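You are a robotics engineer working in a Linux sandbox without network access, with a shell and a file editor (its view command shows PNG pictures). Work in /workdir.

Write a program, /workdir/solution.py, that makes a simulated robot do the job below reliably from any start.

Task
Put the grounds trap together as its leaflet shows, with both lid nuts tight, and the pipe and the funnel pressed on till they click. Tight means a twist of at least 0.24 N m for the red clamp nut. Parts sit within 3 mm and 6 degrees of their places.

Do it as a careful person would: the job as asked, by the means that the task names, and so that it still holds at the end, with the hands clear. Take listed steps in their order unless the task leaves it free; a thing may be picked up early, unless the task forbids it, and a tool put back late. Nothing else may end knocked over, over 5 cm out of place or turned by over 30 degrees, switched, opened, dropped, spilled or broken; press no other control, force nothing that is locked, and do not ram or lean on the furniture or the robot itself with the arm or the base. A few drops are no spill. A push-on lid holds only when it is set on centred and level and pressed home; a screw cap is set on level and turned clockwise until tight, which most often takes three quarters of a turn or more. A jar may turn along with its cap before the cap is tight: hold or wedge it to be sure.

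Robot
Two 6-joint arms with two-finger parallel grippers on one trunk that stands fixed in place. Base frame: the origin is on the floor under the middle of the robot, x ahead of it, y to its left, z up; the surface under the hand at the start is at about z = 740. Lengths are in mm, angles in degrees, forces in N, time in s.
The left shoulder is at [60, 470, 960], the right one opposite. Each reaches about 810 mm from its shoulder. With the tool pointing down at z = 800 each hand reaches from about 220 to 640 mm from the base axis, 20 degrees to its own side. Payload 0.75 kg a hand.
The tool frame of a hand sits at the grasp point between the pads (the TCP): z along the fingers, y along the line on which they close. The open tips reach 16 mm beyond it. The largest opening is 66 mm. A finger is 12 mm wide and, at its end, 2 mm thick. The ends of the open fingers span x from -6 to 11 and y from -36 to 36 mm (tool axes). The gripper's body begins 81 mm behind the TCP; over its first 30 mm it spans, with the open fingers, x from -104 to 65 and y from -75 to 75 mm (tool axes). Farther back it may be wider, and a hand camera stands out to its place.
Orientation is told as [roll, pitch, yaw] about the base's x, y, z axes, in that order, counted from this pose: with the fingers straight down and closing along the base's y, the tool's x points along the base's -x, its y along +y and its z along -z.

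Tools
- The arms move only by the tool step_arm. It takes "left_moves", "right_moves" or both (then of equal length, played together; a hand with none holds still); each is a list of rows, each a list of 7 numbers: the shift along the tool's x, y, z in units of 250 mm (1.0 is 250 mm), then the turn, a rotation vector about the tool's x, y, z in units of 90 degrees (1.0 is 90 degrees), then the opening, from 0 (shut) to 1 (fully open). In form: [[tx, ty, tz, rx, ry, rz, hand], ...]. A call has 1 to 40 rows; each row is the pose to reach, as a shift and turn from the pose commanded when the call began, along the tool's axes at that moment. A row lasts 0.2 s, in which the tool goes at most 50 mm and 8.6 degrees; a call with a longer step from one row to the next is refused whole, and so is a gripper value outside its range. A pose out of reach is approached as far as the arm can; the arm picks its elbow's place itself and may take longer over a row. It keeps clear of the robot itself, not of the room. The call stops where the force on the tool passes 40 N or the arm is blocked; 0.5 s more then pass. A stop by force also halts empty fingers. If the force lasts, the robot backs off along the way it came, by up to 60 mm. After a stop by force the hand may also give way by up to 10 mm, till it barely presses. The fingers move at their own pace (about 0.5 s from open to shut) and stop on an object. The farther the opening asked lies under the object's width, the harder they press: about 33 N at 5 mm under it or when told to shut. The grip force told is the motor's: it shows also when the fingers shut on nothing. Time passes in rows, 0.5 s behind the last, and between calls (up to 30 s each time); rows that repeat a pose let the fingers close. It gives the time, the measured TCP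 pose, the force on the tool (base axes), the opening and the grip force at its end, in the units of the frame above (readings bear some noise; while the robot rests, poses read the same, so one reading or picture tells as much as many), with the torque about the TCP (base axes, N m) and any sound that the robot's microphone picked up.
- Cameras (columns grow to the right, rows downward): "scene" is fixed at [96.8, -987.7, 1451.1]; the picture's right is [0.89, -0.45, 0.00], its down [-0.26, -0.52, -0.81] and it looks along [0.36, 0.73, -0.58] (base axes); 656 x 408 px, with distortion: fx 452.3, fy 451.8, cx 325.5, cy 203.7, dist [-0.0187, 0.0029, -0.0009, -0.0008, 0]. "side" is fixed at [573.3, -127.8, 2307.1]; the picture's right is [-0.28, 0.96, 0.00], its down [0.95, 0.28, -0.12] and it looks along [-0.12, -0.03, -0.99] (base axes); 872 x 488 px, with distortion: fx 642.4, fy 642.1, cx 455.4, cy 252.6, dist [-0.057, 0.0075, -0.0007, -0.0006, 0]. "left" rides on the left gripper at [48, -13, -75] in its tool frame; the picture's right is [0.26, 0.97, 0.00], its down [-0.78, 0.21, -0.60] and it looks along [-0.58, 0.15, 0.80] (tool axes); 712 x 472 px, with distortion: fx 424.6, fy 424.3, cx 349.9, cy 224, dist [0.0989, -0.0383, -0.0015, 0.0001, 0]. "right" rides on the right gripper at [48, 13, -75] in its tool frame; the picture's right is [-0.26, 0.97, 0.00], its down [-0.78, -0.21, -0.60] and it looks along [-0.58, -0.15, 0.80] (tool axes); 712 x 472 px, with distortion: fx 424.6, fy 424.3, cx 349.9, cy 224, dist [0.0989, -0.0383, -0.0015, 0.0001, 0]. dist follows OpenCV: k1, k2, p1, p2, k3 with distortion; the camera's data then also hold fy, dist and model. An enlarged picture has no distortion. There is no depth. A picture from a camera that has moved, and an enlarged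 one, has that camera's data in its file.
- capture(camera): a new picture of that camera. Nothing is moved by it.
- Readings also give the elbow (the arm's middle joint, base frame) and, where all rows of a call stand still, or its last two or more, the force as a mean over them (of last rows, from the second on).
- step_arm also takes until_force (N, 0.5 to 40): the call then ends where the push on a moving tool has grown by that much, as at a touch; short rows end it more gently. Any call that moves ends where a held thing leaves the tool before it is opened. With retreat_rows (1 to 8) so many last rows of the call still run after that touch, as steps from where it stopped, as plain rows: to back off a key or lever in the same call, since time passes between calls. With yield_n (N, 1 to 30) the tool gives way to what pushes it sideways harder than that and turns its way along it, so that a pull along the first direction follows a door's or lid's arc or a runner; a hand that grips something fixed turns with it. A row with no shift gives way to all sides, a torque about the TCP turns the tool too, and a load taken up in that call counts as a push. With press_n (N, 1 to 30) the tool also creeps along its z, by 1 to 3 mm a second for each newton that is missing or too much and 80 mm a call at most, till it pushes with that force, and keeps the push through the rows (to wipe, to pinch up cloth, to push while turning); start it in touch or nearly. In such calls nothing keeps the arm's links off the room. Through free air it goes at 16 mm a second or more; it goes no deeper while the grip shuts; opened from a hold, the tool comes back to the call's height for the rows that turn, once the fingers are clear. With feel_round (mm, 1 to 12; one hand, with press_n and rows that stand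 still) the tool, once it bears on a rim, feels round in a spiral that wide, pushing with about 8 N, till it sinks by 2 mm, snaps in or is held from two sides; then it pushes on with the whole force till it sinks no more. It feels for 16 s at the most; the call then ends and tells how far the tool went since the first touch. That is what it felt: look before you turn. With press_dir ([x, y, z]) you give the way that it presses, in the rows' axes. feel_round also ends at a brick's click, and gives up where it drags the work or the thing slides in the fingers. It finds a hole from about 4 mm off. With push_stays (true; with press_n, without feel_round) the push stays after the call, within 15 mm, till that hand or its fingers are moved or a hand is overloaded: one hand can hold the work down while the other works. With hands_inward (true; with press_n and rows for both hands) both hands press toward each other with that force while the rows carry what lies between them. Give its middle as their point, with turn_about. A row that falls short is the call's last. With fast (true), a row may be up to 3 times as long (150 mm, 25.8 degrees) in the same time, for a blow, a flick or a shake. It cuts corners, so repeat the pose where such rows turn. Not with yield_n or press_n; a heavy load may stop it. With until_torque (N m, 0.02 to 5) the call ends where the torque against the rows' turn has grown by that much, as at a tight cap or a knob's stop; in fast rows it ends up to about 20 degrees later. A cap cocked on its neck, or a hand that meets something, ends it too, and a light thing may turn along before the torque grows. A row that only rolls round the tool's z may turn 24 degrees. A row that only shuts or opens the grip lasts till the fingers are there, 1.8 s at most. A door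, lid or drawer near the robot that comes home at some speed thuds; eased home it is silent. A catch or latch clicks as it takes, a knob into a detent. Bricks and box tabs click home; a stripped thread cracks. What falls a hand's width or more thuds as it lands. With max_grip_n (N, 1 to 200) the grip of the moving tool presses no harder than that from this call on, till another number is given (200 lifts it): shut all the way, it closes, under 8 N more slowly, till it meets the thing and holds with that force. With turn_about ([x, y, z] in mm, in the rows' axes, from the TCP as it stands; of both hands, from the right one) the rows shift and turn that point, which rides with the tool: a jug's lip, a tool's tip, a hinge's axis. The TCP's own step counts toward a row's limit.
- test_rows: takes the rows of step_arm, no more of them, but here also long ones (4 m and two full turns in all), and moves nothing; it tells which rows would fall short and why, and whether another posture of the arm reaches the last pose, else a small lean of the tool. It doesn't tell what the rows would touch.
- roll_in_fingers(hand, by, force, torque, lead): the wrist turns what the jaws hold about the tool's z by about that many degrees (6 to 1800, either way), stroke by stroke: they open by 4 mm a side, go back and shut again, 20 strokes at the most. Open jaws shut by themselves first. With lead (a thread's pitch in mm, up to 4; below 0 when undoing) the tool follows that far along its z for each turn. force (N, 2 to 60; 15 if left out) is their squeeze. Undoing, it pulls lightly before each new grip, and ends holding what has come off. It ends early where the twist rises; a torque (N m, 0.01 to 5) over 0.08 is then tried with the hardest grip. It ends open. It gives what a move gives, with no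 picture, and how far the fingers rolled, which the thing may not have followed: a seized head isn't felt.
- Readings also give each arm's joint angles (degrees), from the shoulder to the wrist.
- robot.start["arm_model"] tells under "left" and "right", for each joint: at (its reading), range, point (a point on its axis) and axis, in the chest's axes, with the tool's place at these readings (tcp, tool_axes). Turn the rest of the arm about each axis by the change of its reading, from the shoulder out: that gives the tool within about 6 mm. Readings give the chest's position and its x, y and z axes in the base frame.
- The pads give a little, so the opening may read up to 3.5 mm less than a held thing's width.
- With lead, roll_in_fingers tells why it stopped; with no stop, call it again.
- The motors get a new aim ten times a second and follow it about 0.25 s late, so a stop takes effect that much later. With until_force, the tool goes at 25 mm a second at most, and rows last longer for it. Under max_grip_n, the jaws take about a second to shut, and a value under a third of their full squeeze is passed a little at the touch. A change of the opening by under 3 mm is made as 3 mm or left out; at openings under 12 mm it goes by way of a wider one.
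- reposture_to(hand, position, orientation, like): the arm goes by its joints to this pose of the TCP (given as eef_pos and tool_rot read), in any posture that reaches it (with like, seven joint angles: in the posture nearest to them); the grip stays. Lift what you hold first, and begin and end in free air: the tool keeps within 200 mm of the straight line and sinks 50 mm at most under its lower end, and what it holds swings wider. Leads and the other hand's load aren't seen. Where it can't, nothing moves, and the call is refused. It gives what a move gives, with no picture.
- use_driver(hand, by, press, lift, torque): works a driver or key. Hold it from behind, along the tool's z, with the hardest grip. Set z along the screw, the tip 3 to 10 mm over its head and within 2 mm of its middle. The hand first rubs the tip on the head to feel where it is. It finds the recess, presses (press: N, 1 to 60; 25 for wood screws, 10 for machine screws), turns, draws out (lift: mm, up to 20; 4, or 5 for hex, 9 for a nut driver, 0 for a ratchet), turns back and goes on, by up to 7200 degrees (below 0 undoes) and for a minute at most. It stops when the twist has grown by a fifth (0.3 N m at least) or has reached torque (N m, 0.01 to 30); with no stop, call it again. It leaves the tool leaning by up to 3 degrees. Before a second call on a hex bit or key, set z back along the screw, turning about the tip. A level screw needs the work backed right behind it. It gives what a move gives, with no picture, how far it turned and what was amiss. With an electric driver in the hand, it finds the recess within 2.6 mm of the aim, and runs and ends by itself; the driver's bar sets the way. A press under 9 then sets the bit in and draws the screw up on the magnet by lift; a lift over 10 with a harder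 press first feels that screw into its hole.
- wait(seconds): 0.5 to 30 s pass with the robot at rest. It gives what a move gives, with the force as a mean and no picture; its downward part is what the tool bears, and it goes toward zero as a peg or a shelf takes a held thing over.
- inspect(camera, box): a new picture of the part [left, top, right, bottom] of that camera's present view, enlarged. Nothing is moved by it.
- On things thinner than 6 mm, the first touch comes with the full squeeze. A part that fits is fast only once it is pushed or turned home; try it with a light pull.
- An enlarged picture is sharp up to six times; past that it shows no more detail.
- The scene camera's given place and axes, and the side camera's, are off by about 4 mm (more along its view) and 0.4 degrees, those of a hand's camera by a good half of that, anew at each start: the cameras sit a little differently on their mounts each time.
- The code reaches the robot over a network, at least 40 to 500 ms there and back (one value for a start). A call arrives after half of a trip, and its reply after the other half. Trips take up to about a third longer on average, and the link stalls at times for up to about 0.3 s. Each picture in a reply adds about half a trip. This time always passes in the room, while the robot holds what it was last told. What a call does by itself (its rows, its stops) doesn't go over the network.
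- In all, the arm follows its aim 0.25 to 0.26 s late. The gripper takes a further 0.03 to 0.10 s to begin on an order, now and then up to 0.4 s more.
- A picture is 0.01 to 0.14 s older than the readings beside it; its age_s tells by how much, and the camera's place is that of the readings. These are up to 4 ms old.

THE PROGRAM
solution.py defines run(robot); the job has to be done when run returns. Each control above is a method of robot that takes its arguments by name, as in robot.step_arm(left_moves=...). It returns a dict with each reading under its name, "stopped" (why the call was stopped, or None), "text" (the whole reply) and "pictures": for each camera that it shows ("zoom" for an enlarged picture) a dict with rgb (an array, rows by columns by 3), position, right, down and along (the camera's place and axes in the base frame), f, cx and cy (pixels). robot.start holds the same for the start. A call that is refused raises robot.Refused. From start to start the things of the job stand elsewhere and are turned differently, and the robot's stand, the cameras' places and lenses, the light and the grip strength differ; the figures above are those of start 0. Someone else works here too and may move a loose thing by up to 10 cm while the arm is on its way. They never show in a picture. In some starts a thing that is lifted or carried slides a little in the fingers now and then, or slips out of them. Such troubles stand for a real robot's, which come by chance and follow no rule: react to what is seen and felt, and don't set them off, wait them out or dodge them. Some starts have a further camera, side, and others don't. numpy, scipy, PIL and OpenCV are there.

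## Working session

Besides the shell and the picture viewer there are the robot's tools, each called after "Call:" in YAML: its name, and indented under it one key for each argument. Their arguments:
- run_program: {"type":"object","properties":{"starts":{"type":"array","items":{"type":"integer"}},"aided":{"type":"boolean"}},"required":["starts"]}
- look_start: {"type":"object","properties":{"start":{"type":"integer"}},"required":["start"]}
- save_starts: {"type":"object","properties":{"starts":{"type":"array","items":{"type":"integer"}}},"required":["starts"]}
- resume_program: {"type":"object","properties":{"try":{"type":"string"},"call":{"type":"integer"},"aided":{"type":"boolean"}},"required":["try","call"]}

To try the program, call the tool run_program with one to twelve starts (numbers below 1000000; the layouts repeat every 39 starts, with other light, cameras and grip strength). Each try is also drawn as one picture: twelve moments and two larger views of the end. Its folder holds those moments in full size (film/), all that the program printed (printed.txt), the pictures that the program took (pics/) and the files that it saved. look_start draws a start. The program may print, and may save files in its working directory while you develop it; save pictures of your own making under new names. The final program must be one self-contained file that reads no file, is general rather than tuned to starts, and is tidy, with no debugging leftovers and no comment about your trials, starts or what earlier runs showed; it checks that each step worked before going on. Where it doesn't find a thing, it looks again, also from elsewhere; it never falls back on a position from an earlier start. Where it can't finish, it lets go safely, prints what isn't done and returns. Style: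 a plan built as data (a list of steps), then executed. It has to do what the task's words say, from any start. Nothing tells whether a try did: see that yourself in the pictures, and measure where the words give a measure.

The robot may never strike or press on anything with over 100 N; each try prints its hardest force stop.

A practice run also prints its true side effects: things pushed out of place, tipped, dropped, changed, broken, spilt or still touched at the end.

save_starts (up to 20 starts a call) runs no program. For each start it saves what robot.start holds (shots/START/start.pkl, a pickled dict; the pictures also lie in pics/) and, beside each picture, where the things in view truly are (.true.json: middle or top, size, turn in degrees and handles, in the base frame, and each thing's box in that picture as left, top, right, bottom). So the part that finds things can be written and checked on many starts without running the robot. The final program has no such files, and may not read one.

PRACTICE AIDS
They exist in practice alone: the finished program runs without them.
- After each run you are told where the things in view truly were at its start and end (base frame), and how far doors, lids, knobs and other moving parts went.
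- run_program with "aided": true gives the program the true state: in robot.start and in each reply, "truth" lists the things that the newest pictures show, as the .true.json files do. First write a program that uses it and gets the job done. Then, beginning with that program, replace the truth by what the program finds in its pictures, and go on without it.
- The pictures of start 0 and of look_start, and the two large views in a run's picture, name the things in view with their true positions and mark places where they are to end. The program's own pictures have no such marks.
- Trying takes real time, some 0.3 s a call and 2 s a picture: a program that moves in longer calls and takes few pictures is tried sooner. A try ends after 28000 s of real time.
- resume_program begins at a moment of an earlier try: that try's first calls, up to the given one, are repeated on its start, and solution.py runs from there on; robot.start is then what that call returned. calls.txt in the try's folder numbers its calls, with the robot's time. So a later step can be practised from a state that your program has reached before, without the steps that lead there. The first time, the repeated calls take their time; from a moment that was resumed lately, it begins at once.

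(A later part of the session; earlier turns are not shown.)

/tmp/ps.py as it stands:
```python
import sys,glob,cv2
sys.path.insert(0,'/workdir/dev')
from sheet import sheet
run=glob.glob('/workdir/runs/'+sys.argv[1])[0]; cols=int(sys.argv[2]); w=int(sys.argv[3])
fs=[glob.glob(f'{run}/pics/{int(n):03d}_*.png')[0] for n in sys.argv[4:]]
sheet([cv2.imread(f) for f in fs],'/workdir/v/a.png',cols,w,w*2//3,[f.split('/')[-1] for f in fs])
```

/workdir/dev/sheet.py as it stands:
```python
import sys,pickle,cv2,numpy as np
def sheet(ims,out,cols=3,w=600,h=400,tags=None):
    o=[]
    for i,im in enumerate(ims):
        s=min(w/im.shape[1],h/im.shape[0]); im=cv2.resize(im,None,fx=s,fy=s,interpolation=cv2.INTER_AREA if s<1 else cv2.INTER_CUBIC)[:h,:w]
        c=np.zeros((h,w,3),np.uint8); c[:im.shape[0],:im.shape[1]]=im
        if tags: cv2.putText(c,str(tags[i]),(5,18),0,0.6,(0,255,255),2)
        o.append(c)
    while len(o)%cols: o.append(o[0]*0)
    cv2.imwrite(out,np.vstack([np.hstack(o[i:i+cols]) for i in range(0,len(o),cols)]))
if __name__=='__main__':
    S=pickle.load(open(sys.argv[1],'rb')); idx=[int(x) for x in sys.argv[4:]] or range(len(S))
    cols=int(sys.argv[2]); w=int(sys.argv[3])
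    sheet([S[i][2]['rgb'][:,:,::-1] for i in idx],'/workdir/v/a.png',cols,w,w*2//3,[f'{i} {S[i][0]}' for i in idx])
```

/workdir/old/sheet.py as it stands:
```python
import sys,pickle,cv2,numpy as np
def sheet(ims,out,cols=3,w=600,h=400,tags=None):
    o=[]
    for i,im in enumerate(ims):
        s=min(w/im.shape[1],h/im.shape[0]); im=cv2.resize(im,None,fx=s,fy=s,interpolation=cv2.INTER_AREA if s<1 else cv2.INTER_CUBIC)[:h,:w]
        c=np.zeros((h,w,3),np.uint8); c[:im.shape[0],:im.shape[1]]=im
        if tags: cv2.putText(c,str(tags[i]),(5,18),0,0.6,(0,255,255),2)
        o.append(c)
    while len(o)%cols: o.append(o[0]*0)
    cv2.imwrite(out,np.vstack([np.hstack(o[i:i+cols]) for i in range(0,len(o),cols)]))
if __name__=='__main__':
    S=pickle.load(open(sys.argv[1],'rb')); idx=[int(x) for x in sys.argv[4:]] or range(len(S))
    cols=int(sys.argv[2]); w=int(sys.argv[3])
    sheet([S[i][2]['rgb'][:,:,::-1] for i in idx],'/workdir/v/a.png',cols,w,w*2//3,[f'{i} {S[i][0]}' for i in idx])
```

```bash
cd /workdir; cat src/m_steps.py
```

```text
# ----------------------------------------------------------------------------------------------
# The steps of the job
# ----------------------------------------------------------------------------------------------

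SNUG, TIGHT = 0.15, 0.35  # twists on a nut, N m
LEVEL = np.cos(np.radians(7))


def find_tank(cell):
    for arm in cell.arms.values():
        cell.park(arm)
    search(cell, [cell.tank], doubt=30)


def viewpoints(cell, arm, part, distances):
    options = cell.vantages(arm, part.centre(), distances, (45, 60, 75))
    return [q for q in options if abs(q[3]) < 60 and arm.tool(q)[2, 3] > TABLE + 200]


def study(cell, arm, part, options):
    """View a part from three of the postures, which are to differ as much as they can."""
    cell.park(arm.other)
    visited, views = [arm.parked], 0
    while views < 3 and len(visited) <= min(len(options), 7):
        visited.append(max(options, key=lambda q: min(norm((q - at) * (2, 2, 2, 1, 1, 0.5)) for at in visited)))
        cell.travel(arm, visited[-1])
        views += part in cell.look([arm.name], [part])
    if views < min(len(options) // 2, 3):
        raise Missing(part)


def calibrate(cell):
    """Learn each arm's errors from views of the tank, and of the lid as well if the tank stands far off."""
    for arm in cell.arms.values():
        options = viewpoints(cell, arm, cell.tank, (300, 370))
        if len(options) < 7:
            search(cell, [cell.lid], doubt=30)
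            study(cell, arm, cell.lid, viewpoints(cell, arm, cell.lid, (300, 370)))
            options += viewpoints(cell, arm, cell.tank, range(440, 730, 70))
        study(cell, arm, cell.tank, options)


def find_parts(cell):
    """Each try begins afresh: a search that failed may have taken one part for another."""
    cell.forget_bench()
    search(cell, [part for part in cell.parts.values() if part is not cell.tank])
    cell.surveyed = True


def find_leaflet(cell):
    """The leaflet stands somewhere behind the parts and faces the robot; if it isn't seen, all that room is shunned."""
    leaflet, places = cell.leaflet, itertools.product((70, 130, 190), range(-580, -360, 70), [0], (-104, -90, -76))
    poses = [cell.bench @ flat(*place) for place in places]
    for y, arm in itertools.product((-490, -380, -600), reversed(cell.arms.values())):
        options = cell.vantages(arm, apply(cell.bench, (230, y, 130)), (560, 640), (45, 50))
        options = [q for q in options if (arm.tool(q) @ arm.mount)[:3, 2] @ cell.bench[:3, 0] > 0.4]
        if options:
            cell.park(arm.other)
            cell.travel(arm, min(options, key=lambda q: abs(q[3])))
            try_poses(cell, *cell.views([arm.name]), leaflet, poses, 25)
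        if leaflet.known:
            break
    dbg('leaflet', leaflet.known, apply(leaflet.T, (0, 94, 0)), yaw_of(leaflet.T))
    unseen = fixture(cell.bench, (120, 400), (-780, -170), (0, 280))
    cell.fixtures['leaflet'] = Ghost(leaflet.shape, leaflet.T @ pose(-30 * Y)) if leaflet.known else unseen


def approach(cell, arm):
    """Carry the part in a hand over its seat; gives the tool's pose for any height of the part above it."""
    part = arm.held
    ways = [seat @ turn for seat in part.seats for turn in part.turns]
    poses = np.array([cell.seat(part, way) for way in ways]) @ inv(part.value)
    costs = tool_costs(cell, arm, part.opening, poses, part.entry + 15, cell.solids())
    if np.isinf(costs.min()):
        raise Awry(f'the {part.name} cannot be fitted in this grip')
    if 'nut' in part.name:
        costs += np.abs(arm.joints_for(poses)[0][:, 5] + ROLL_RANGE - 25)
    part.way = ways[costs.argmin()]

    def at(height):
        return shifted(cell.seat(part, part.way), Z * height) @ inv(part.value)
    cell.travel(arm, arm.joints_for(at(max(part.entry, RIM - part.seats[0][2, 3]) + 22))[0])
    return at


def bases(cell):
    """The parts that tell where the seats are."""
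    return [cell.tank] + [cell.lid] * cell.lid.fitted


def look_at_seat(cell, part, margin):
    """Look at a part and its seat with both hands' cameras; gives the parts that were found."""
    part.refresh()
    around = np.vstack([part.corners(), part.corners(cell.seat(part, part.way))])
    found = cell.look(cell.arms, bases(cell) + [part], np.vstack([around - margin, around + margin]))
    if not found.keys() & bases(cell):
        cell.beliefs.loosen(cell.tank, 8 * NUDGE)
    return found


def line_up(cell, arm, at, anew):
    """Bring the part in a hand just over its seat, watched by both hands' cameras; a nut first leaves its stud in view."""
    part, seated, nut = arm.held, arm.joints_for(at(0))[0], 'nut' in arm.held.name
    sweep = [seated + np.eye(6)[5] * roll for roll in (range(0, 360, 60) if nut else [0])]
    watch = partial(cell.watch, arm.other, [part, bases(cell)[-1]], sweep)
    arm.move(at(part.entry + (30 if nut else 8)), step=12)
    watch(anew)
    cell.beliefs.loosen(part, part.slip * (1 + anew))
    for base in bases(cell):
        cell.beliefs.loosen(base, NUDGE * (1 + anew))
    looks = 0
    for _ in range(6):
        part.refresh()
        before, found = at(part.entry), look_at_seat(cell, part, 20)
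        seen = part in found and (part.round or arm.other.name in found[part])
        if not seen:
            cell.beliefs.loosen(part, 2.5 * part.slip)
        if not seen or len(found) == 1:
            watch(True)
            continue
        looks, change = looks + 1, np.abs(apply(before - at(part.entry), part.feet())).max()
        shift, turn = gap(at(part.entry + 5), arm.tool())
        dbg('lined up', 'change %.1f' % change, 'miss', shift, turn, 'doubt', cell.beliefs.doubt(part, bases(cell)[-1], part.T[:3, 3]).round(2).tolist())
        if norm(shift[:2]) > 2.5 or abs(shift[2]) > 2.5 or norm(turn) > 1:
            arm.move(at(part.entry + 5), step=5)
        if looks > 1 and change < 1:
            return
    if not found.keys() & bases(cell):
        raise Missing(cell.tank)
    raise Trouble(f'the {part.name} could not be seen over its seat')


def height_over(arm, at):
    return gap(at(0), arm.tool())[0][2]


def lower(arm, at):
    """Lower the part in a hand till it bears on something; gives its height above its seat."""
    part = arm.held
    entered = arm.aim(at(part.entry - 1), part.feet())
    first = list(arm.q + np.outer(np.arange(1, 7) / 4, entered - arm.q))
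    dbg('aimed', np.r_[gap(at(part.entry - 1), arm.tool(entered))])
    for height, step in ((part.entry - 16, 1.5), (7, 5)) if part.entry > 30 else ():
        if arm.feel(at(height), step, 10, first) or height_over(arm, at) > height + 4:
            return height_over(arm, at)
        first = []
    if part.name == 'basket':
        arm.move(at(5))
        arm.aim(at(0), part.feet())
    arm.feel(at(-4), 1.3, 8, first)
    return height_over(arm, at)


def settles(cell, arm, at):
    """Lower the part in a hand, feeling round if it bears on a rim; tells whether it has come to its seat."""
    part, arm.sounds = arm.held, ''
    height, slack = lower(arm, at), 6 if part.round else 3.5
    dbg('lowered', part.name, np.r_[gap(at(0), arm.tool())], 'F', arm.force, tru(cell, part))
    if height > slack and part.entry < 30:
        arm.feel_round(10, 4)
        dbg('felt', part.name, np.r_[gap(at(0), arm.tool())], 'F', arm.force, txt(arm), tru(cell, part))
    return height_over(arm, at) < slack


def on_stud(cell, part):
    """Whether the nut in a hand is seen to be level and over the end of its stud; None if it isn't seen."""
    cell.beliefs.loosen(part, part.slip)
    if part not in look_at_seat(cell, part, 20):
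        return None
    off = gap(cell.seat(part, part.way), part.T)[0]
    dbg('nut seen', off, 'tilt %.1f' % np.degrees(np.arccos(min(part.T[2, 2], 1))))
    return bool(off[2] < part.entry - 2.3 and norm(off[:2]) < 3 and part.T[2, 2] > LEVEL)


def catches(cell, arm, at):
    """Set the nut in a hand on its stud and give it a first turn; tells whether it has caught the thread."""
    part = arm.held
    if -part.value[2, 2] < LEVEL:
        raise Awry(f'the {part.name} has tipped in the fingers')
    lower(arm, at)
    dbg('lowered', part.name, np.r_[gap(at(0), arm.tool())], 'F', arm.force, tru(cell, part))
    on = on_stud(cell, part)
    if not on and cell.whim:
        arm.feel_round(10, 3)
        dbg('felt', part.name, np.r_[gap(at(0), arm.tool())], 'F', arm.force, txt(arm), tru(cell, part))
        arm.resync()
        on = on_stud(cell, part)
    if on is False:
        return False
    start, jammed = arm.q[5], arm.roll(ROLL_RANGE, press_n=4, until_torque=SNUG)
    dbg('first turn', '%.0f %.0f' % (start, arm.q[5]), arm.tool()[:3, 3] - at(0)[:3, 3], 'F', arm.force, arm.torque.round(2).tolist(), txt(arm), tru(cell, part))
    caught = not jammed and on_stud(cell, part) is not False and height_over(arm, at) < part.entry - 3.7
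    if not caught:
        arm.roll(max(start - 20, -ROLL_RANGE))
    return caught


def seat_part(cell, part, goes_in):
    """Fetch a part and offer it to its seat till it goes in; gives the arm that still holds it."""
    arm = holder_of(cell, part) or fetch(cell, part)
    checkpoint(cell, 'holding ' + part.name)
    at = approach(cell, arm)
    for tries in range(5):
        line_up(cell, arm, at, tries > 0)
        if goes_in(cell, arm, at):
            return arm
        arm.ease()
        arm.follow(arm.path_to(shifted(arm.tool(), Z * (part.entry + 18 - height_over(arm, at))), 5), free=False)
        arm.resync()
    raise Trouble(f'the {part.name} does not go into its place')


def expect_seated(cell, part, slack=1.0):
    """Believe a part to be in its seat, give or take the play that it has there."""
    play = 2.5 if part.name == 'basket' else 1
    lean = 1.5 if 'baffle' in part.name or part.name in ('standpipe', 'funnel') else 0.3
    seat = inv(cell.tank.locate()[0]) @ cell.seat(part, part.way)
    part.put(seat, slack * np.array([play, play, 0.6, lean, lean, play / 2]), cell.tank, part.middle)


def seen_in_seat(cell, arm, part):
    """Look for a part at its seat, if need be from elsewhere and with more leeway."""
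    arm.grip(OPEN)
    for tries in range(4):
        expect_seated(cell, part, 1 if tries < 2 else 5)
        if tries:
            cell.watch((arm, arm.other)[tries % 2], [part], anew=True)
        found = look_at_seat(cell, part, 40)
        if part in found and len(found) > 1:
            return True
    return False


def confirm(cell, arm, part):
    """Make sure by eye that a part sits in its place."""
    if not seen_in_seat(cell, arm, part):
        raise Missing(part, 'is not in its place')
    seat = cell.seat(part, part.way)
    off, turn = part.centre() - apply(seat, part.middle), gap(seat, part.T)[1]
    dbg('confirm', part.name, inv(seat)[:3, :3] @ off, turn, tru(cell, part))
    if norm(off[:2]) > (2.2 if part.name == 'basket' else 4) or off[2] > 2.2 or norm(turn[:2] if part.round else turn) > 4:
        raise Trouble(f'the {part.name} sits {norm(off):.1f} mm off its place')
    part.fitted = True


def set_in(cell, part):
    """Set a part into its place, where its own weight holds it."""
    arm = seat_part(cell, part, settles)
    release(arm)
    expect_seated(cell, part)
    draw_back(arm)
    confirm(cell, arm, part)


def press_with_tips(arm, part):
    """Set both fingertips into the mouth of a part and push it down."""
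    draw_back(arm)
    part.refresh()
    goal = pose(part.centre() + Z * part.middle[2], arm.tool()[:3, :3]) @ pose((-8, 0, -15))
    arm.move(shifted(goal, Z * 16), tolerance=2.5)
    arm.grip(part.width - 20)
    arm.move(shifted(goal, Z * 5), tolerance=1)
    arm.feel(shifted(goal, -Z * 16), 1.5, 7)
    dbg('tips', np.r_[gap(goal, arm.tool())], arm.force, arm.opening)
    snapped = arm.push(32, 12)
    dbg('pushed', snapped, np.r_[gap(goal, arm.tool())], arm.force, arm.opening)
    arm.grip(part.width - 24)
    return snapped


def press_on(cell, part):
    """Press a part onto its spigot till it snaps; the pipe is turned end for end if it doesn't."""
    arm = seat_part(cell, part, settles)
    snapped = arm.push(34, 10)
    dbg('pushed in grip', snapped, tru(cell, part))
    release(arm)
    expect_seated(cell, part)
    snapped = snapped or press_with_tips(arm, part)
    draw_back(arm)
    dbg('pressed', snapped, tru(cell, part))
    if not snapped:
        if part.name == 'standpipe':
            part.seats = [pose((SPIGOT_X, 0, SPIGOT_FOOT)) @ part.stands[int(part.way[2, 2] > 0)]]
        raise Trouble(f'the {part.name} did not click')
    part.fitted = True


def straddle(cell, arm, part, across=0.0):
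    """Set the open fingers round a nut on its stud, so far across the pads, with the wrist rolled all the way back."""
    q = arm.joints_for(cell.seat(part, part.way) @ part.grips[0] @ pose(-2 * Z))[0]
    q[5], arm.asked = -ROLL_RANGE, part.opening
    goal = arm.tool(q) @ pose(-X * across)
    if not arm.in_step:
        arm.grip(part.opening)
        arm.resync()
    if norm(gap(goal, arm.tool())[0]) > 20:
        cell.park(arm.other)
        cell.travel(arm, arm.joints_for(backed(goal, STANDOFF))[0])
        arm.move(backed(goal, 30), tolerance=2.5)
    arm.roll(-ROLL_RANGE, max_grip_n=200)
    shift, turn = gap(goal, arm.tool())
    if norm(shift * (1, 1, 0.7)) > 2.2 or norm(turn[:2]) > 1.5:
        arm.move(goal, step=8, tolerance=1.2)
    dbg('straddle', shift, turn, np.r_[gap(goal, arm.tool())])


def wind(cell, arm, part):
    """Run a nut down its stud in a light grip, then tighten it slowly in a firm one; tells whether it got tight."""
    snug = False
    for _ in range(14):
        straddle(cell, arm, part, 2 * snug)
        arm.asked = 0
        if snug:
            stopped = arm.roll(arm.q[5] + 45, 1.2, max_grip_n=200, until_torque=TIGHT)
        else:
            stopped = arm.roll(ROLL_RANGE, 9.5, max_grip_n=14, until_torque=SNUG)
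        dbg('stroke', 't%.0f' % arm.reply['time'], '%.0f' % arm.q[5], arm.opening, 'F', arm.force, arm.torque.round(2).tolist(), txt(arm), tru(cell, part))
        if arm.opening < part.width - 7:
            raise Missing(part, 'is not on its stud')
        twisted = 'torque' in str(stopped)
        if snug and twisted:
            return True
        snug = twisted
    return False


def screw_on(cell, part):
    if part.holder is cell.tank:
        arm = list(cell.arms.values())[seat_costs(cell, part).min(1).argmin()]
    else:
        pair_nuts(cell, cell.tank.T)
        arm = seat_part(cell, part, catches)
        release(arm)
        expect_seated(cell, part)
        checkpoint(cell, 'nut on stud')
    tight = wind(cell, arm, part)
    arm.grip(part.opening)
    draw_back(arm)
    if not tight:
        raise Trouble(f'the {part.name} does not come tight')
    confirm(cell, arm, part)


def withdraw(cell):
    for arm in cell.arms.values():
        cell.park(arm)


PLAN = [
    ('find the tank', find_tank, None),
    ('calibrate the arms', calibrate, None),
    ('find the parts', find_parts, None),
    ('find the leaflet', find_leaflet, None),
    ('bring the tank within reach', bring_tank, None),
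    ('press the standpipe on', press_on, 'standpipe'),
    ('slide the white baffle in', set_in, 'white baffle'),
    ('slide the orange baffle in', set_in, 'orange baffle'),
    ('set the basket in', set_in, 'basket'),
    ('put the lid on', set_in, 'lid'),
    ('tighten the first nut', screw_on, 'first nut'),
    ('tighten the second nut', screw_on, 'second nut'),
    ('press the funnel on', press_on, 'funnel'),
    ('take the hands away', withdraw, None),
]


def free_hands(cell):
    """Take the empty hands out of whatever they are in."""
    for arm in cell.arms.values():
        if not arm.held:
            if arm.asked == 0:
                arm.grip(arm.opening + 16)
            if cell.hand_clearance(arm, arm.tool(), OPEN, cell.solids()) < 10:
                draw_back(arm)
        arm.resync()


def put_back(cell):
    for arm in cell.arms.values():
        if arm.held:
            put_down(cell, arm, arm.held.taken_from)


def find_again(cell, part):
    """Find a part that has gone missing: in its seat if it was last over the tank, else on the bench."""
    tank, last, axis = cell.tank, part.centre(), part.T[:3, 2]
    arm = min(cell.arms.values(), key=lambda arm: norm(arm.tool()[:3, 3] - last))
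    if part is tank or room_for_tank(tank.T[None], last[None]) > 0 or not seen_in_seat(cell, arm, part):
        if part.taken_from is not None:
            part.may_have_fallen()
        guides = [cell.parts['orange baffle']] * (part.name == 'white baffle')
        search(cell, guides + [part], np.r_[last[:2], TABLE], 30 if cell.bench is None else 8)
        if part.name == 'standpipe' and part.T[:3, 2] @ axis < -0.5:
            part.rest(part.T @ part.stands[1], 2)


def recover(cell, trouble, tries):
    """Prepare for another try; if troubles go on, put down what is held and look the bench over."""
    free_hands(cell)
    cell.beliefs.loosen(cell.tank, 3 * NUDGE)
    if isinstance(trouble, Missing):
        find_again(cell, trouble.part)
    if isinstance(trouble, Awry):
        put_back(cell)
    if cell.surveyed:
        if tries in (4, 7):
            put_back(cell)
            search(cell, loose_parts(cell))
        lost = [part for part in cell.parts.values() if not part.known]
        for part in lost:
            part.may_have_fallen()
        search(cell, lost)
        if np.isinf(job_costs(cell, cell.tank.T[None])[0]) or (tries > 1 and hemmed_parts(cell)):
            put_back(cell)
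            bring_tank(cell)


def carry_out(cell, step, part):
    """Do one step, trying again after troubles; tells whether it got done."""
    trouble = None
    for tries in range(10):
        cell.whim = 2.5 * min(tries, 5)
        try:
            if trouble:
                recover(cell, trouble, tries)
            step(cell, *[cell.parts[part]] if part else [])
            return True
        except TROUBLES as problem:
            trouble = problem
            print(problem)
            dbg('TROUBLE', repr(problem), '' if isinstance(problem, Trouble) else _tb.format_exc())
    return False


def let_go(cell):
    """Put down what is held, and take the hands away, as far as that can be done."""
    for action in (free_hands, put_back, free_hands, withdraw):
        with contextlib.suppress(*TROUBLES):
            action(cell)


def run(robot):
    cell = Cell(robot)
    for index, (_, step, part) in enumerate(PLAN):
        if not carry_out(cell, step, part):
            let_go(cell)
            print('Not done:', '; '.join(title for title, _, _ in PLAN[index:]))
            return
    print('The grounds trap is put together.')
```

```bash
cd /workdir; python3 /tmp/ps.py '051_start3024' 4 400 8 12 16 20 24 31 37 39 42 43 46 51 53 56 68 71
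```

```text
(no output)
```

View /workdir/v/a.png

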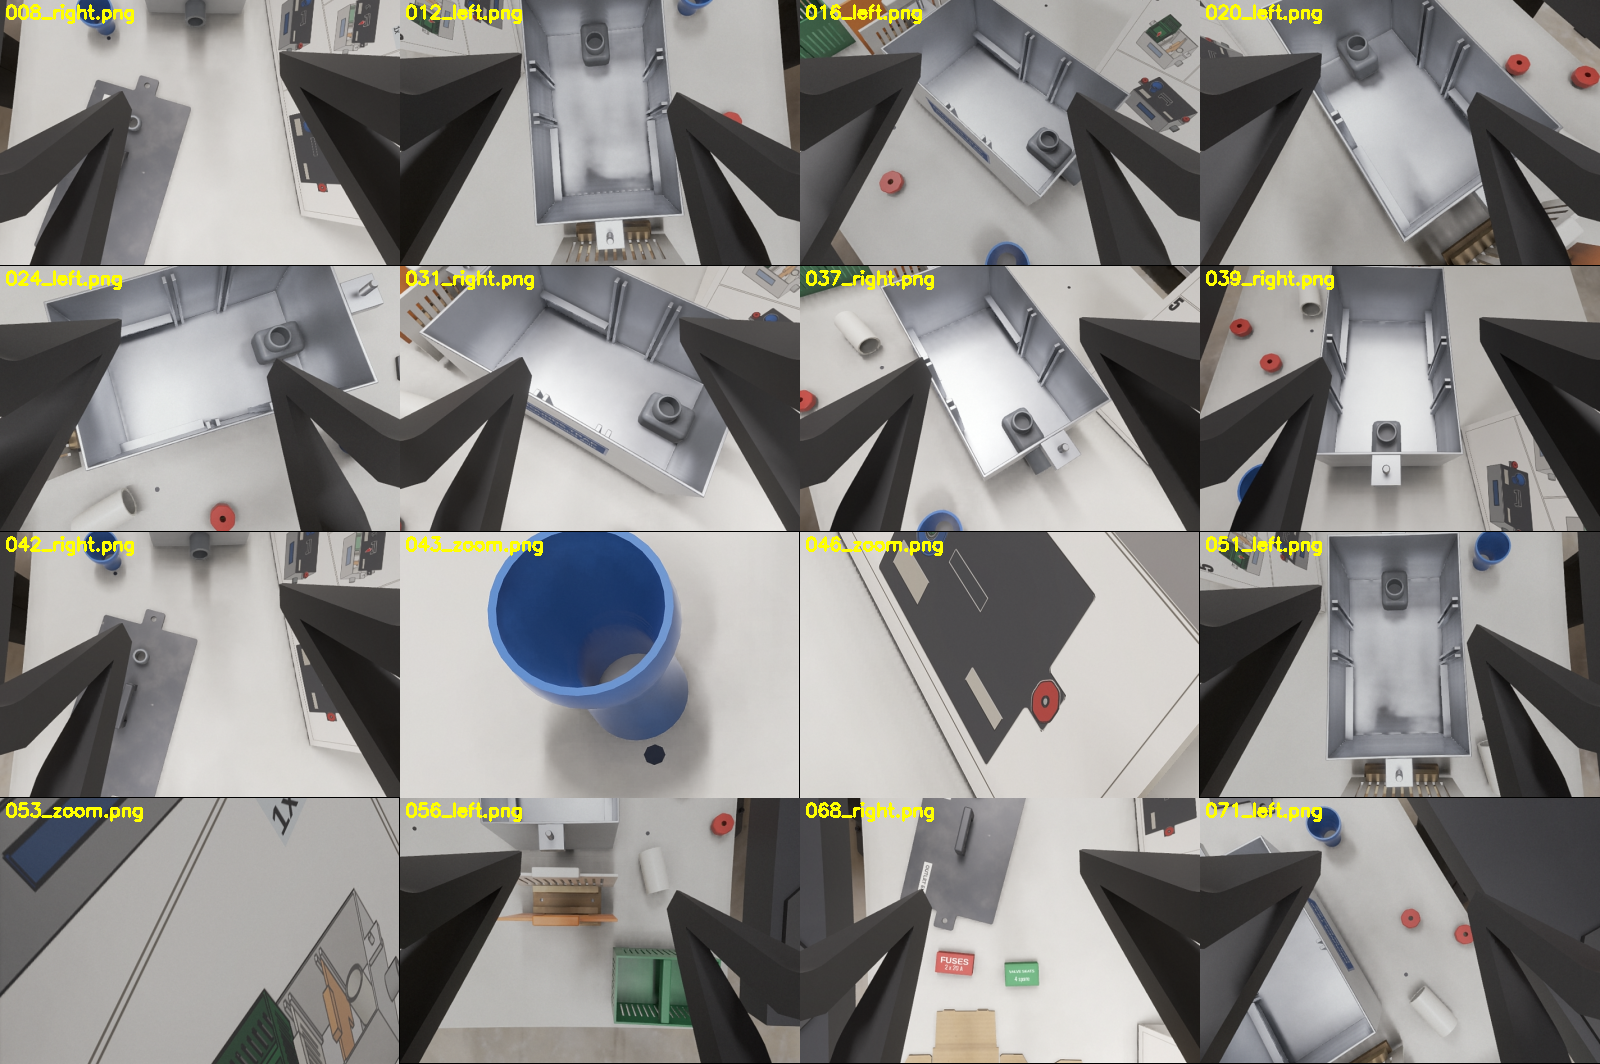

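```bash
cd /workdir; sed -n 185,420p src/h_cell.py | grep -v '^\s*$' | grep -n "def look" -A46 | cut -d- -f2- | cut -c1-150; grep -n "def take" -A48 src/j_hand.py | cut -c1-160; grep -n "def sight\|def locate_\|def fetch\|def refind\|def inspect" src/j_hand.py
```

```text
178:    def look(self, cameras, parts, around=None):
        """Correct the beliefs by new pictures; gives the parts that were found, each with the cameras that saw it."""
        views = self.views(cameras, around)
        pairs = self.beliefs.observe(views, parts, self.screens())
        return {part: [camera for camera, view in zip(cameras, views) if (view, part) in pairs] for _, part in pairs}
    def vantages(self, arm, target, distances, elevations):
        """Joint angles at which the arm's camera faces a target, with room all round."""
        poses = []
        for azimuth, elevation, distance in itertools.product(range(0, 360, 15), elevations, distances):
            facing = rot(Z * azimuth) @ rot(X * (-90 - elevation))
            poses.append(pose(target - distance * facing[:, 2], facing @ rot(X * -8)) @ inv(arm.mount))
        options, spare = arm.joints_for(poses)
        poses, options = np.array(poses)[spare > 10], options[spare > 10]
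        return options[self.hand_clearance(arm, poses, arm.opening, self.solids()) > 30] if len(poses) else options
    def sights(self, arm, options, parts):
        """How good a view of all the parts the arm's camera has from each set of joint angles."""
        lens, other, screens, merits = self.lenses[arm.name], arm.other, self.screens(), []
        centres, radii = other.balls(other.q)
        hand = apply(other.tool(), other.hand_points(other.opening)[::3])
        centres, radii = np.vstack([centres[:12], hand]), np.r_[radii[:12], np.full(len(hand), 12)]
        for q in options:
            lens.T, seen = arm.tool(q) @ arm.mount, 1.0
            for part in parts:
                trace, balls = Trace(lens, part, screens), centres - lens.eye()
                rays = unit(apply(part.T, trace.points) - lens.eye())
                hidden = ((balls ** 2).sum(1) - (rays @ balls.T) ** 2 < radii ** 2).any(1)
                seen *= trace.lengths[~hidden].sum() ** (1 / len(parts))
            merits.append(seen / np.sqrt(max(norm(lens.eye() - parts[0].centre()), 300)))
        return np.array(merits)
    def watch(self, arm, parts, keep_from=(), anew=False):
        """Bring an arm's camera to a good view of parts, clear of where the other arm is to go."""
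        self.known()
        target, arm.asked = parts[0].centre(), OPEN
99:def take(cell, part, onward):
100-    """Pick a part up so that it can go on; onward holds the later cost of each hold. Tells whether that worked."""
101-    part.refresh()
102-    costs = grip_costs(cell, part, part.T) + onward[..., None]
103-    if np.isinf(costs.min()):
104-        raise Trouble(f'no way to grip the {part.name}')
105-    side, grip, turn = np.unravel_index((costs + cell.whim * cell.dice.random(costs.shape)).argmin(), costs.shape)
106-    arm, hold = list(cell.arms.values())[side], part.turns[turn] @ part.grips[grip]
107-    lean = 2 * ('baffle' in part.name)
108-    if not come_to(cell, arm, part, hold, np.array([2.2, 2.2, 0, lean, lean, 1]) * (not part.holder)):
109-        return False
110-    grasp, arm.asked = part.T @ hold, part.opening
111-    arm.move(backed(grasp, 32), tolerance=2.5)
112-    arm.move(grasp, step=8, tolerance=1.2)
113-    arm.grip(0)
114-    dbg('grasp', part.name, arm.name, grip, turn, 'miss', np.r_[gap(grasp, arm.tool())], 'open', arm.opening, 'cost %.1f' % costs.min())
115-    if abs(arm.opening + 1 - part.widths[grip]) > 4:
116-        arm.grip(part.opening)
117-        arm.move(backed(grasp, STANDOFF))
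118-        raise Missing(part)
119-    off = inv(arm.tool()) @ grasp
120-    in_hand = pose(off[:3, 3] * (1, 0, 1), rot(Y * rotvec(off)[1])) @ inv(part.grips[grip])
121-    rise = LIFT + (part.entry if part.holder else 0)
122-    part.taken_from = part.taken_from if part.holder else part.T
123-    part.put(in_hand, [0.8, 0.4, 0.8, 0.6, 1.2, 0.6], holder=arm, pivot=part.grips[grip][:3, 3])
124-    arm.held, arm.span = part, part.widths[grip]
125-    arm.move(shifted(arm.tool(), Z * rise), step=8)
126-    return True
127-
128-
129-def draw_back(arm, distance=STANDOFF):
130-    arm.follow(arm.path_to(backed(arm.tool(), distance), 8), free=False)
131-    arm.resync()
132-
133-
134-def release(arm):
135-    if norm(arm.force) > 5:
136-        arm.ease()
137-    arm.held.refresh()
138-    arm.grip(arm.held.opening)
139-    arm.held = None
140-
141-
142-def put_down(cell, arm, T):
143-    """Set the part in a hand down at T or a turn of it."""
144-    part = arm.held
145-    poses, hover = T @ part.turns @ inv(part.value), 28 if 'baffle' in part.name else 10
146-    goal = poses[tool_costs(cell, arm, part.opening, poses, LIFT, cell.solids()).argmin()]
147-    cell.travel(arm, arm.joints_for(shifted(goal, Z * LIFT))[0])
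251:def fetch(cell, part):
```

```bash
cd /workdir; stat -c '%n %y | %z' runs/051_start3003 runs/051_start3024 runs/051_start3024/film.png runs/050_start2062 | cut -c1-130; cat dev/lib.py; cat runs/051_start3024/pics/042_right.json; sed -n 185,235p src/h_cell.py; grep -n "def views" -A30 src/h_cell.py; grep -n "def come_to" -A24 src/j_hand.py
```

```text
runs/051_start3003 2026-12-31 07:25:57.887645497 +0000 | 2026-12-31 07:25:57.887645497 +0000
runs/051_start3024 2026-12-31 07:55:21.411566299 +0000 | 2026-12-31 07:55:21.411566299 +0000
runs/051_start3024/film.png 1970-01-01 00:00:00.000000000 +0000 | 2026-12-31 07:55:21.323566303 +0000
runs/050_start2062 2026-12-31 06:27:58.307801761 +0000 | 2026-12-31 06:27:58.307801761 +0000
import glob,pickle,json,sys,time
_name=__name__
for _f in ['/workdir/dev/head.py']+sorted(glob.glob('/workdir/src/*.py')):
    exec(compile(open(_f).read(),_f,'exec'),globals())
_src=open('/workdir/dev/hook.py').read(); exec(_src[_src.index('class Spy'):_src.index('_learn, _fric')],globals())
dbg=lambda *a:print(*a)
checkpoint=lambda *a:None
tru=txt=lambda *a:''
sys.path.insert(0,'/workdir/dev')
from sheet import sheet
from truth import things
np.set_printoptions(precision=2,suppress=True,linewidth=190)
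def loadpic(f):
    p=json.load(open(f+'.json')); p={k:(np.array(v) if isinstance(v,list) else v) for k,v in p.items()}; p['rgb']=cv2.imread(f+'.png')[:,:,::-1].copy(); return p
def overlay(view,bodies,s=1,crop=None,mask=True,screens=()):
    im=view.rgb[:,:,::-1].copy()
    if mask:
        cs,_=cv2.findContours(1-view.free,cv2.RETR_LIST,cv2.CHAIN_APPROX_NONE); cv2.drawContours(im,cs,-1,(255,0,255),1)
    x0,y0=0,0
    if crop: x0,y0,x1,y1=crop; im=im[y0:y1,x0:x1]
    im=cv2.resize(im,None,fx=s,fy=s,interpolation=cv2.INTER_CUBIC)
    for b in bodies:
        t=Trace(view,b,[*bodies,*screens])
        if len(t.points)<1: continue
        t.search(1.2); m=t.odds(0.25)[1].max(1)
        for p,n,q in zip(t.pixels,t.normals,m):
            c=((p-(x0,y0)+.5)*s-.5); d=np.array([-n[1],n[0]])*2
            cv2.line(im,tuple(np.rint((c-d)*16).astype(int)),tuple(np.rint((c+d)*16).astype(int)),(0,200,0) if q>0.3 else (0,0,255),1,cv2.LINE_AA,4)
    return im

def loadlook(run,n):
    cell,views,bodies,screens=pickle.load(open(glob.glob(f'/workdir/runs/{run}*/look/{n:03d}.pkl')[0],'rb'))
    out=[]
    for v in views:
        w=View(dict(rgb=v.rgb,f=v.f[0],fy=v.f[1],cx=v.middle[0],cy=v.middle[1],dist=v.dist),v.locate); w.free=v.free; out.append(w)
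    return cell,out,bodies,screens
{"position": [483.5, -200.3, 1160.8], "right": [0.999, -0.0272, -0.0378], "down": [-0.0313, -0.9933, -0.1107], "along": [-0.0346, 0.1118, -0.9931], "f": 424.6, "cx": 349.9, "cy": 224.0, "fy": 424.3, "dist": [0.0989, -0.0383, -0.0015, 0.0001, 0], "model": "radial", "age_s": 0.047}        self.arms = {name: Arm(robot, name, self.beliefs) for name in ('left', 'right')}
        for arm, other in itertools.permutations(self.arms.values()):
            arm.other = other
        self.parts = kit(self.beliefs)
        self.tank, self.lid, self.hemmed = self.parts['tank'], self.parts['lid'], []
        self.leaflet = Part(self.beliefs, 'leaflet', leaflet_shape())
        self.forget_bench()
        self.dice, self.whim, self.surveyed = np.random.default_rng(0), 0, False
        self.cameras, self.lenses = {}, {}
        for name, picture in robot.start['pictures'].items():
            self.lenses[name] = Lens(picture, np.eye(4))
            if name not in self.arms:
                self.cameras[name] = Body(self.beliefs)
                self.cameras[name].put(camera_pose(picture), [4.5] * 3 + [0.4] * 3)

    def known(self):
        parts = [part for part in self.parts.values() if part.known]
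        for part in parts:
            part.refresh()
        return parts

    def screens(self):
        """What may hide a part from a camera."""
        fixtures = [body for name, body in self.fixtures.items() if name != 'leaflet']
        return self.known() + fixtures + [self.leaflet] * self.leaflet.known

    def solids(self, *without):
        """What stands in the way, but for parts in a hand."""
        held = [arm.held for arm in self.arms.values()]
        return [body for body in (*self.known(), *self.fixtures.values()) if body not in (*without, *held)]

    def trap_at(self, T):
        """The tank with its lid on, at some pose."""
        return [Ghost(part.shape, T @ part.seats[0]) for part in (self.tank, self.lid)]

    def forget_bench(self):
        self.bench, self.fixtures = None, {'platform': Ghost(platform_shape(), pose())}

    def set_bench(self, T):
        """Place the bench, the rack that is screwed to it and, until the leaflet is seen, the room behind the parts."""
        self.bench, self.fixtures['rack'] = T, fixture(T, (-62, 62), (-25, 81), (0, 32))
        self.fixtures.setdefault('leaflet', fixture(T, (190, 400), (-760, -180), (0, 280)))

    def on_bench(self, points, margin=15):
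        """Whether points lie over the free part of the bench."""
        local = apply(inv(self.bench), points)[..., :2]
        return ((local > np.add(BENCH[0], margin)) & (local < np.subtract(BENCH[1], margin))).all(-1)

    def seat(self, part, seat):
        """A part's pose once it is fitted."""
        base = self.lid if part.name == 'funnel' and self.lid.fitted else self.tank
366:    def views(self, cameras, around=None):
367-        """New views from the cameras, with the robot blanked out."""
368-        pictures = {camera: self.picture(camera, around) for camera in cameras}
369-        return [self.blanked(View(picture, self.locator(camera)), camera) for camera, picture in pictures.items()]
370-
371-    def blanked(self, view, camera):
372-        for arm in self.arms.values():
373-            T, J = arm.locate()
374-            G = self.beliefs.relative(J, view.locate()[1], T[:3, 3])[:3]
375-            doubt, scale = np.sqrt(np.trace(G @ self.beliefs.P @ G.T)), view.f[0] / norm(T[:3, 3] - view.eye())
376-            for hull in finger_hulls(arm.opening) + body_hulls(arm.side) * (arm.name != camera):
377-                view.blank(apply(T, hull), 2 + (doubt + 0.4) * scale)
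378-            if arm.name != camera:
379-                centres, radii = arm.balls(arm.q)
380-                for k in (*range(5), *range(6, 11)):
381-                    corners = np.vstack([np.eye(3), -np.eye(3)]) * radii[k]
382-                    view.blank(np.vstack([centres[k] + corners, centres[k + 1] + corners]), doubt * scale)
383-        return view
384-
385-    def look(self, cameras, parts, around=None):
386-        """Correct the beliefs by new pictures; gives the parts that were found, each with the cameras that saw it."""
387-        views = self.views(cameras, around)
388-        pairs = self.beliefs.observe(views, parts, self.screens())
389-        return {part: [camera for camera, view in zip(cameras, views) if (view, part) in pairs] for _, part in pairs}
390-
391-    def vantages(self, arm, target, distances, elevations):
392-        """Joint angles at which the arm's camera faces a target, with room all round."""
393-        poses = []
394-        for azimuth, elevation, distance in itertools.product(range(0, 360, 15), elevations, distances):
395-            facing = rot(Z * azimuth) @ rot(X * (-90 - elevation))
396-            poses.append(pose(target - distance * facing[:, 2], facing @ rot(X * -8)) @ inv(arm.mount))
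80:def come_to(cell, arm, part, hold, doubt):
81-    """Bring the open hand before a part and look at it, from farther off if need be; tells if it lies as was thought."""
82-    planned, edge_on, arm.asked = part.T @ hold, 'baffle' in part.name, OPEN
83-    if not edge_on:
84-        cell.travel(arm, arm.joints_for(backed(planned, STANDOFF))[0])
85-    cell.beliefs.loosen(part, doubt)
86-    seen = not edge_on and part in cell.look([arm.name], [part])
87-    if not seen:
88-        cell.park(arm.other)
89-        cell.watch(arm, [part], anew=not edge_on)
90-        if part not in cell.look([arm.name], [part], part.corners()):
91-            raise Missing(part)
92-    if norm(gap(planned, part.T @ hold)[0]) > 15:
93-        return False
94-    if not seen:
95-        cell.travel(arm, arm.joints_for(backed(part.T @ hold, STANDOFF))[0])
96-    return True
97-
98-
99-def take(cell, part, onward):
100-    """Pick a part up so that it can go on; onward holds the later cost of each hold. Tells whether that worked."""
101-    part.refresh()
102-    costs = grip_costs(cell, part, part.T) + onward[..., None]
103-    if np.isinf(costs.min()):
104-        raise Trouble(f'no way to grip the {part.name}')
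```

```bash
cd /workdir; cat src/d_vision.py | sed -n 1,175p; grep -n "out of reach\|was stopped" -B12 -A6 src/g_arm.py | cut -c1-150; sed -n 470,520p runs/051_start3024/calls.txt | tr '\n' ';'
```

```text
# ----------------------------------------------------------------------------------------------
# Pictures, and the edges in them
# ----------------------------------------------------------------------------------------------

def camera_pose(picture):
    u, _, vt = np.linalg.svd(np.column_stack([picture['right'], picture['down'], picture['along']]))
    return pose(picture['position'], u @ vt)


class Lens:
    """A camera's projection; T is where it stands."""

    def __init__(self, picture, T):
        self.T = T
        self.height, self.width = picture['rgb'].shape[:2]
        self.f = np.array([picture['f'], picture.get('fy', picture['f'])], float)
        self.middle = np.array([picture['cx'], picture['cy']], float)
        self.dist = np.asarray(picture.get('dist', np.zeros(5)), float)

    def eye(self):
        return self.T[:3, 3]

    def pixels(self, local):
        """Pixels of points given in the camera's axes; far outside the picture if not in front."""
        xy = local[..., :2] / np.maximum(local[..., 2:], 1e-3)
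        k1, k2, p1, p2, k3 = self.dist
        x, y = xy[..., 0], xy[..., 1]
        r = np.minimum(x * x + y * y, 1.6)
        bent = np.stack([x * k + 2 * p1 * x * y + p2 * (r + 2 * x * x),
                         y * k + 2 * p2 * x * y + p1 * (r + 2 * y * y)], -1)
        return np.clip(bent * self.f + self.middle, -2e4, 2e4)

    def project(self, points):
        return self.pixels(apply(inv(self.T), points))

    def inside(self, pixels, margin=3):
        return ((pixels >= margin) & (pixels < (self.width - margin, self.height - margin))).all(-1)

    def shows(self, pixels):
        return self.inside(pixels)


class View(Lens):
    """A picture; locate() gives its camera's present pose and how that depends on the beliefs."""

    BINS = 8
    TONES = np.array([[1, 1, 1], [1.5, -1.5, 0], [0.9, 0.9, -1.8]], np.float32) / 3

    def __init__(self, picture, locate):
        super().__init__(picture, locate()[0])
        self.rgb, self.locate, self.stale = picture['rgb'], locate, False
        self.free = np.ones((self.height, self.width), np.uint8)
        logs = np.log(self.rgb.astype(np.float32) + 25)
        self.tones = cv2.GaussianBlur(cv2.transform(logs, self.TONES), (0, 0), 0.6)
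        steps = np.linalg.norm(self.tones[::3, 2:] - self.tones[::3, :-2], axis=2)
        self.grain = max(float(np.median(np.append(steps[steps > 0], 0))) / 2, 0.002)
        self._slopes = {}

    def refresh(self):
        self.T, self.J = self.locate()

    def sample(self, layer, pixels):
        u, v = np.rint(pixels[..., 0]).astype(int), np.rint(pixels[..., 1]).astype(int)
        return layer[np.clip(v, 0, self.height - 1), np.clip(u, 0, self.width - 1)]

    def shows(self, pixels):
        """Whether pixels lie in the picture and not on the robot."""
        return self.inside(pixels) & (self.sample(self.free, pixels) > 0)

    def blank(self, points, margin):
        """Leave out the convex hull of points (base frame), with a margin in pixels."""
        points = (points[:, None] + points[None]).reshape(-1, 3) / 2
        local = apply(inv(self.T), points)
        if (local[:, 2] > 2).sum() > 2:
            hull = cv2.convexHull(np.rint(self.pixels(local[local[:, 2] > 2])).astype(np.int32))
            cv2.fillConvexPoly(self.free, hull, 0)
            cv2.polylines(self.free, [hull], True, 0, int(2 * min(margin, 100)) + 1)

    def slopes(self, blur):
        """For each edge direction, a map of how clearly such an edge lies within blur pixels."""
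        if blur not in self._slopes:
            gx, gy = (cv2.Sobel(self.tones, cv2.CV_32F, *order, scale=1 / 8) for order in ((1, 0), (0, 1)))
            xx, yy, xy = (gx * gx).sum(2), (gy * gy).sum(2), (gx * gy).sum(2)
            a, b = cv2.blur(xx - yy, (3, 3)), cv2.blur(2 * xy, (3, 3))
            power = np.hypot(a, b)
            clear = power / (power + (3 * self.grain + 0.006) ** 2) * cv2.erode(self.free, np.ones((5, 5), np.uint8))
            direction = np.arctan2(b, a)
            disc = cv2.getStructuringElement(cv2.MORPH_ELLIPSE, (2 * blur + 1,) * 2)
            maps = []
            for k in range(self.BINS):
                agree = np.maximum(np.cos(direction - np.float32(2 * np.pi * k / self.BINS)), 0)
                near = cv2.dilate((clear * agree * agree * agree).astype(np.float32), disc)
                maps.append(cv2.GaussianBlur(near, (0, 0), 0.6 * blur))
            maps = np.array(maps)
            self._slopes[blur] = maps - 0.7 * maps.mean(0)
        return self._slopes[blur]

    def sweep(self, pixels, normals, weights, span, blur):
        """How well edges agree with the picture as they are shifted by up to span steps of blur pixels."""
        maps = self.slopes(blur)
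        bins = np.rint(np.arctan2(normals[:, 1], normals[:, 0]) / np.pi * self.BINS).astype(int) % self.BINS
        score = np.zeros((2 * span + 1, 2 * span + 1), np.float32)
        corners = np.rint(pixels).astype(int) - span * blur
        firsts = np.maximum(-(corners // blur), 0)
        for k, (u, v), (i, j), weight in zip(bins, corners.tolist(), firsts.tolist(), weights / weights.sum()):
            window = maps[k, v + j * blur:max(v + 2 * span * blur + 1, 0):blur,
                          u + i * blur:max(u + 2 * span * blur + 1, 0):blur]
            score[j:j + window.shape[0], i:i + window.shape[1]] += np.float32(weight) * window
        return score

    def crossings(self, pixels, normals, tones, reach, keep=5):
        """Offsets and clarity of the strongest edges on lines through pixels along normals.

        An edge counts less where the picture changes against the expected tone.
        """
        offsets = np.arange(-int(reach) - 2, int(reach) + 3, dtype=float)
        along = np.c_[-normals[:, 1], normals[:, 0]]
        profile = 0
        for side in (-1.5, 0, 1.5):
            at = ((pixels + side * along)[:, None] + offsets[:, None] * normals[:, None]).astype(np.float32)
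            profile = profile + cv2.remap(self.tones, at, None, cv2.INTER_CUBIC, borderMode=cv2.BORDER_REPLICATE)
        change = (profile[:, 2:] - profile[:, :-2]) / 6
        slope = np.linalg.norm(change, axis=2)
        left, peak, right = slope[:, :-2], slope[:, 1:-1], slope[:, 2:]
        places = offsets[2:-2] + np.clip(0.5 * (right - left) / np.maximum(2 * peak - left - right, 1e-9), -1, 1)
        clarity = peak ** 2 / (peak ** 2 + (2.5 * self.grain + 0.004) ** 2)
        clarity *= (peak > left) & (peak >= right) & (peak > 1.5 * self.grain)
        clarity *= self.shows(pixels[:, None] + places[..., None] * normals[:, None])
        clarity *= np.where((change[:, 1:-1] * tones[:, None]).sum(2) < -0.25 * peak, 0.25, 1)
        clarity *= 0.6 + 0.4 * peak / np.maximum(peak.max(1, keepdims=True), 1e-9)
        best = np.argsort(-clarity, axis=1)[:, :keep]
        return np.take_along_axis(places, best, 1), np.take_along_axis(clarity, best, 1)


class Trace:
    """The edges of one body that one view should show, with screens standing in the way."""

    def __init__(self, view, body, screens=()):
        self.view, self.body = view, body
        eye = apply(inv(body.T), view.eye())
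        marks = body.shape.edges(eye)
        points, tangents, inward, lengths = marks[:, :3], marks[:, 3:6], marks[:, 6:9], marks[:, 9]
        world = apply(body.T, points)
        pixels = view.project(world)
        index = np.flatnonzero(view.shows(pixels))
        index = index[~body.shape.hides(points[index], eye)]
        for other in screens:
            if other is not body and other.shape.may_hide(other.T, world[index], view.eye()):
                back = inv(other.T)
                index = index[~other.shape.hides(apply(back, world[index]), apply(back, view.eye()), 0.1)]
        ahead = view.project(apply(body.T, points[index] + 0.1 * tangents[index])) - pixels[index]
        scale = view.f[0] / np.linalg.norm(points[index] - eye, axis=1)
        stretch = np.linalg.norm(ahead, axis=1) / (0.1 * scale)
        good = stretch > 0.15
        index = index[good]
        self.points, self.pixels, self.scale = points[index], pixels[index], scale[good]
        self.normals = unit(np.c_[ahead[good, 1], -ahead[good, 0]])
        self.lengths = np.minimum(lengths[index], 8) * stretch[good]
        self.seen = float(self.lengths.sum())
        self.centre = world[index].mean(0) if len(index) else body.T[:3, 3]
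        across = view.project(apply(body.T, self.points + 0.1 * inward[index])) - self.pixels
        self.tones = np.sign(((across * self.normals).sum(1)).round(6))[:, None] * body.shape.tone
        self.noise = np.hypot(0.55, 0.22 * self.scale)

    def flow(self):
        """How the pixels move as the body shifts and turns about centre (points x 2 x 6)."""
        world = apply(self.body.T, self.points)
        here = self.view.project(world)
        shifts = np.stack([self.view.project(world + 0.05 * axis) - here for axis in (X, Y, Z)], 2) / 0.05
        return np.concatenate([shifts, np.radians(np.cross((world - self.centre)[:, None], shifts))], 2)

    def search(self, reach):
165-        J[:, self.errors.slot] = np.hstack([joints, joints * loads, twists(T[:3, 3], T[:3, :3]), twists(points[0])])
166-        J[:, self.wobble.slot] = twists(T[:3, 3])
167-        return T, J
168-
169-    def tool(self, q=None):
170-        return self._true_chain(self.q if q is None else q)[-1]
171-
172-    def locate_camera(self, q):
173-        T, J = self.locate(q)
174-        return T @ self.mount, J
175-
176-    def joints_for(self, T):
177:        """Joint angles for one true pose or many, and the reach to spare (below 0: out of reach)."""
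178-        offsets, sag, tool, base = self._corrections()
179-        T = np.array(T)
180-        T[..., :3, 3] -= self.wobble.value[:3]
181-        T[..., :3, :3] = rot(-self.wobble.value[3:]) @ T[..., :3, :3]
182-        q, spare = self.links.inverse(inv(base) @ T @ inv(tool))
183-        q = q - offsets - sag * self.links.loads(q - offsets)
--
204-        except self.robot.Refused as refusal:
205-            raise Trouble(f'the robot refused a call: {refusal}') from None
206-        self.sounds += str(reply.get('heard', ''))
207-        for arm in (self, self.other):
208-            arm.read(reply)
209-
210-    def command(self, poses, **options):
211-        """One call, with a row for each pose; gives the robot's reason if it stopped."""
212-        path, steps = [self.commanded, *poses], inv(self.commanded) @ np.array(poses)
213-        turns = np.unwrap([rotvec(step) for step in steps], period=360, axis=0)
214-        rows = np.c_[steps[:, :3, 3] / 250, turns / 90, np.full(len(steps), self.asked / OPEN)].tolist()
215-        self.call(self.robot.step_arm, **{self.name + '_moves': rows}, **options)
216:        stopped = self.reply['stopped'] or ('out of reach' if 'out of reach' in self.reply['text'] else None)
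217-        self.commanded = path[-1]
218-        if stopped or 'press_n' in options:
219-            self.commanded, self.in_step = self._left_at(path, stopped), False
220-        if self.held and self.asked == 0 and self.opening < self.span - 7:
221-            part, self.held = self.held, None
222-            part.rest(part.locate()[0], 0)
--
286-        """Joint angles along the straight way of the tool to a pose, about step mm apart."""
287-        here = self.tool(start)
288-        shift, turn = gap(here, goal)
289-        count = int(max(norm(shift), 5 * norm(turn)) / step) + 1
290-        path, spare = self.joints_for([between(here, goal, (k + 1) / count) for k in range(count)])
291-        if spare.min() < min(self.joints_for(here)[1], 0) - 25 or np.abs(np.diff(np.vstack([self.q, path]), axis=0)).max() > 60:
292-            raise Trouble(f'the {self.name} arm cannot reach that far')
293-        return path
294-
295-    def glide(self, path):
296-        stopped = self.follow(path)
297-        if stopped:
298:            raise Trouble(f'the {self.name} arm was stopped: {stopped}')
299-
300-    def move(self, goal, step=20, tolerance=np.inf):
301-        """Go straight to a pose through free air, and correct till the TCP is within tolerance or meets something."""
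302-        for tries in range(5):
303-            self.glide(self.path_to(goal, step))
304-            if self.touches():
470 1332.1 s inspect;471 1332.8 s inspect;472 1338.3 s step_arm;473 1343.3 s step_arm;474 1343.7 s capture;475 1346.1 s step_arm;476 1347.4 s step_arm;477 1350.6 s step_arm;478 1351.8 s reposture_to;479 1355.4 s step_arm;480 1355.9 s capture;481 1358.3 s step_arm;482 1359.7 s step_arm;483 1362.9 s step_arm;484 1364.1 s reposture_to;485 1368.9 s step_arm;486 1369.3 s capture;487 1371.7 s step_arm;488 1373.1 s step_arm;489 1376.2 s step_arm;490 1377.4 s reposture_to;491 1381.4 s step_arm;492 1381.9 s capture;493 1384.2 s step_arm;494 1385.4 s step_arm;495 1388.5 s step_arm;496 1389.7 s reposture_to;497 1394.0 s step_arm;498 1396.1 s step_arm;499 1399.3 s step_arm;500 1399.8 s capture;501 1404.5 s step_arm;502 1408.3 s step_arm;503 1408.8 s capture;504 1409.7 s inspect;505 1413.5 s step_arm;506 1414.0 s capture;507 1415.0 s inspect;508 1421.0 s step_arm;509 1425.2 s step_arm;510 1425.6 s capture;511 1428.1 s step_arm;512 1429.5 s step_arm;513 1432.7 s step_arm;514 1433.8 s reposture_to;515 1438.1 s step_arm;516 1438.6 s capture;517 1441.0 s step_arm;518 1442.3 s step_arm;519 1445.5 s step_arm;520 1446.7 s reposture_to;
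```

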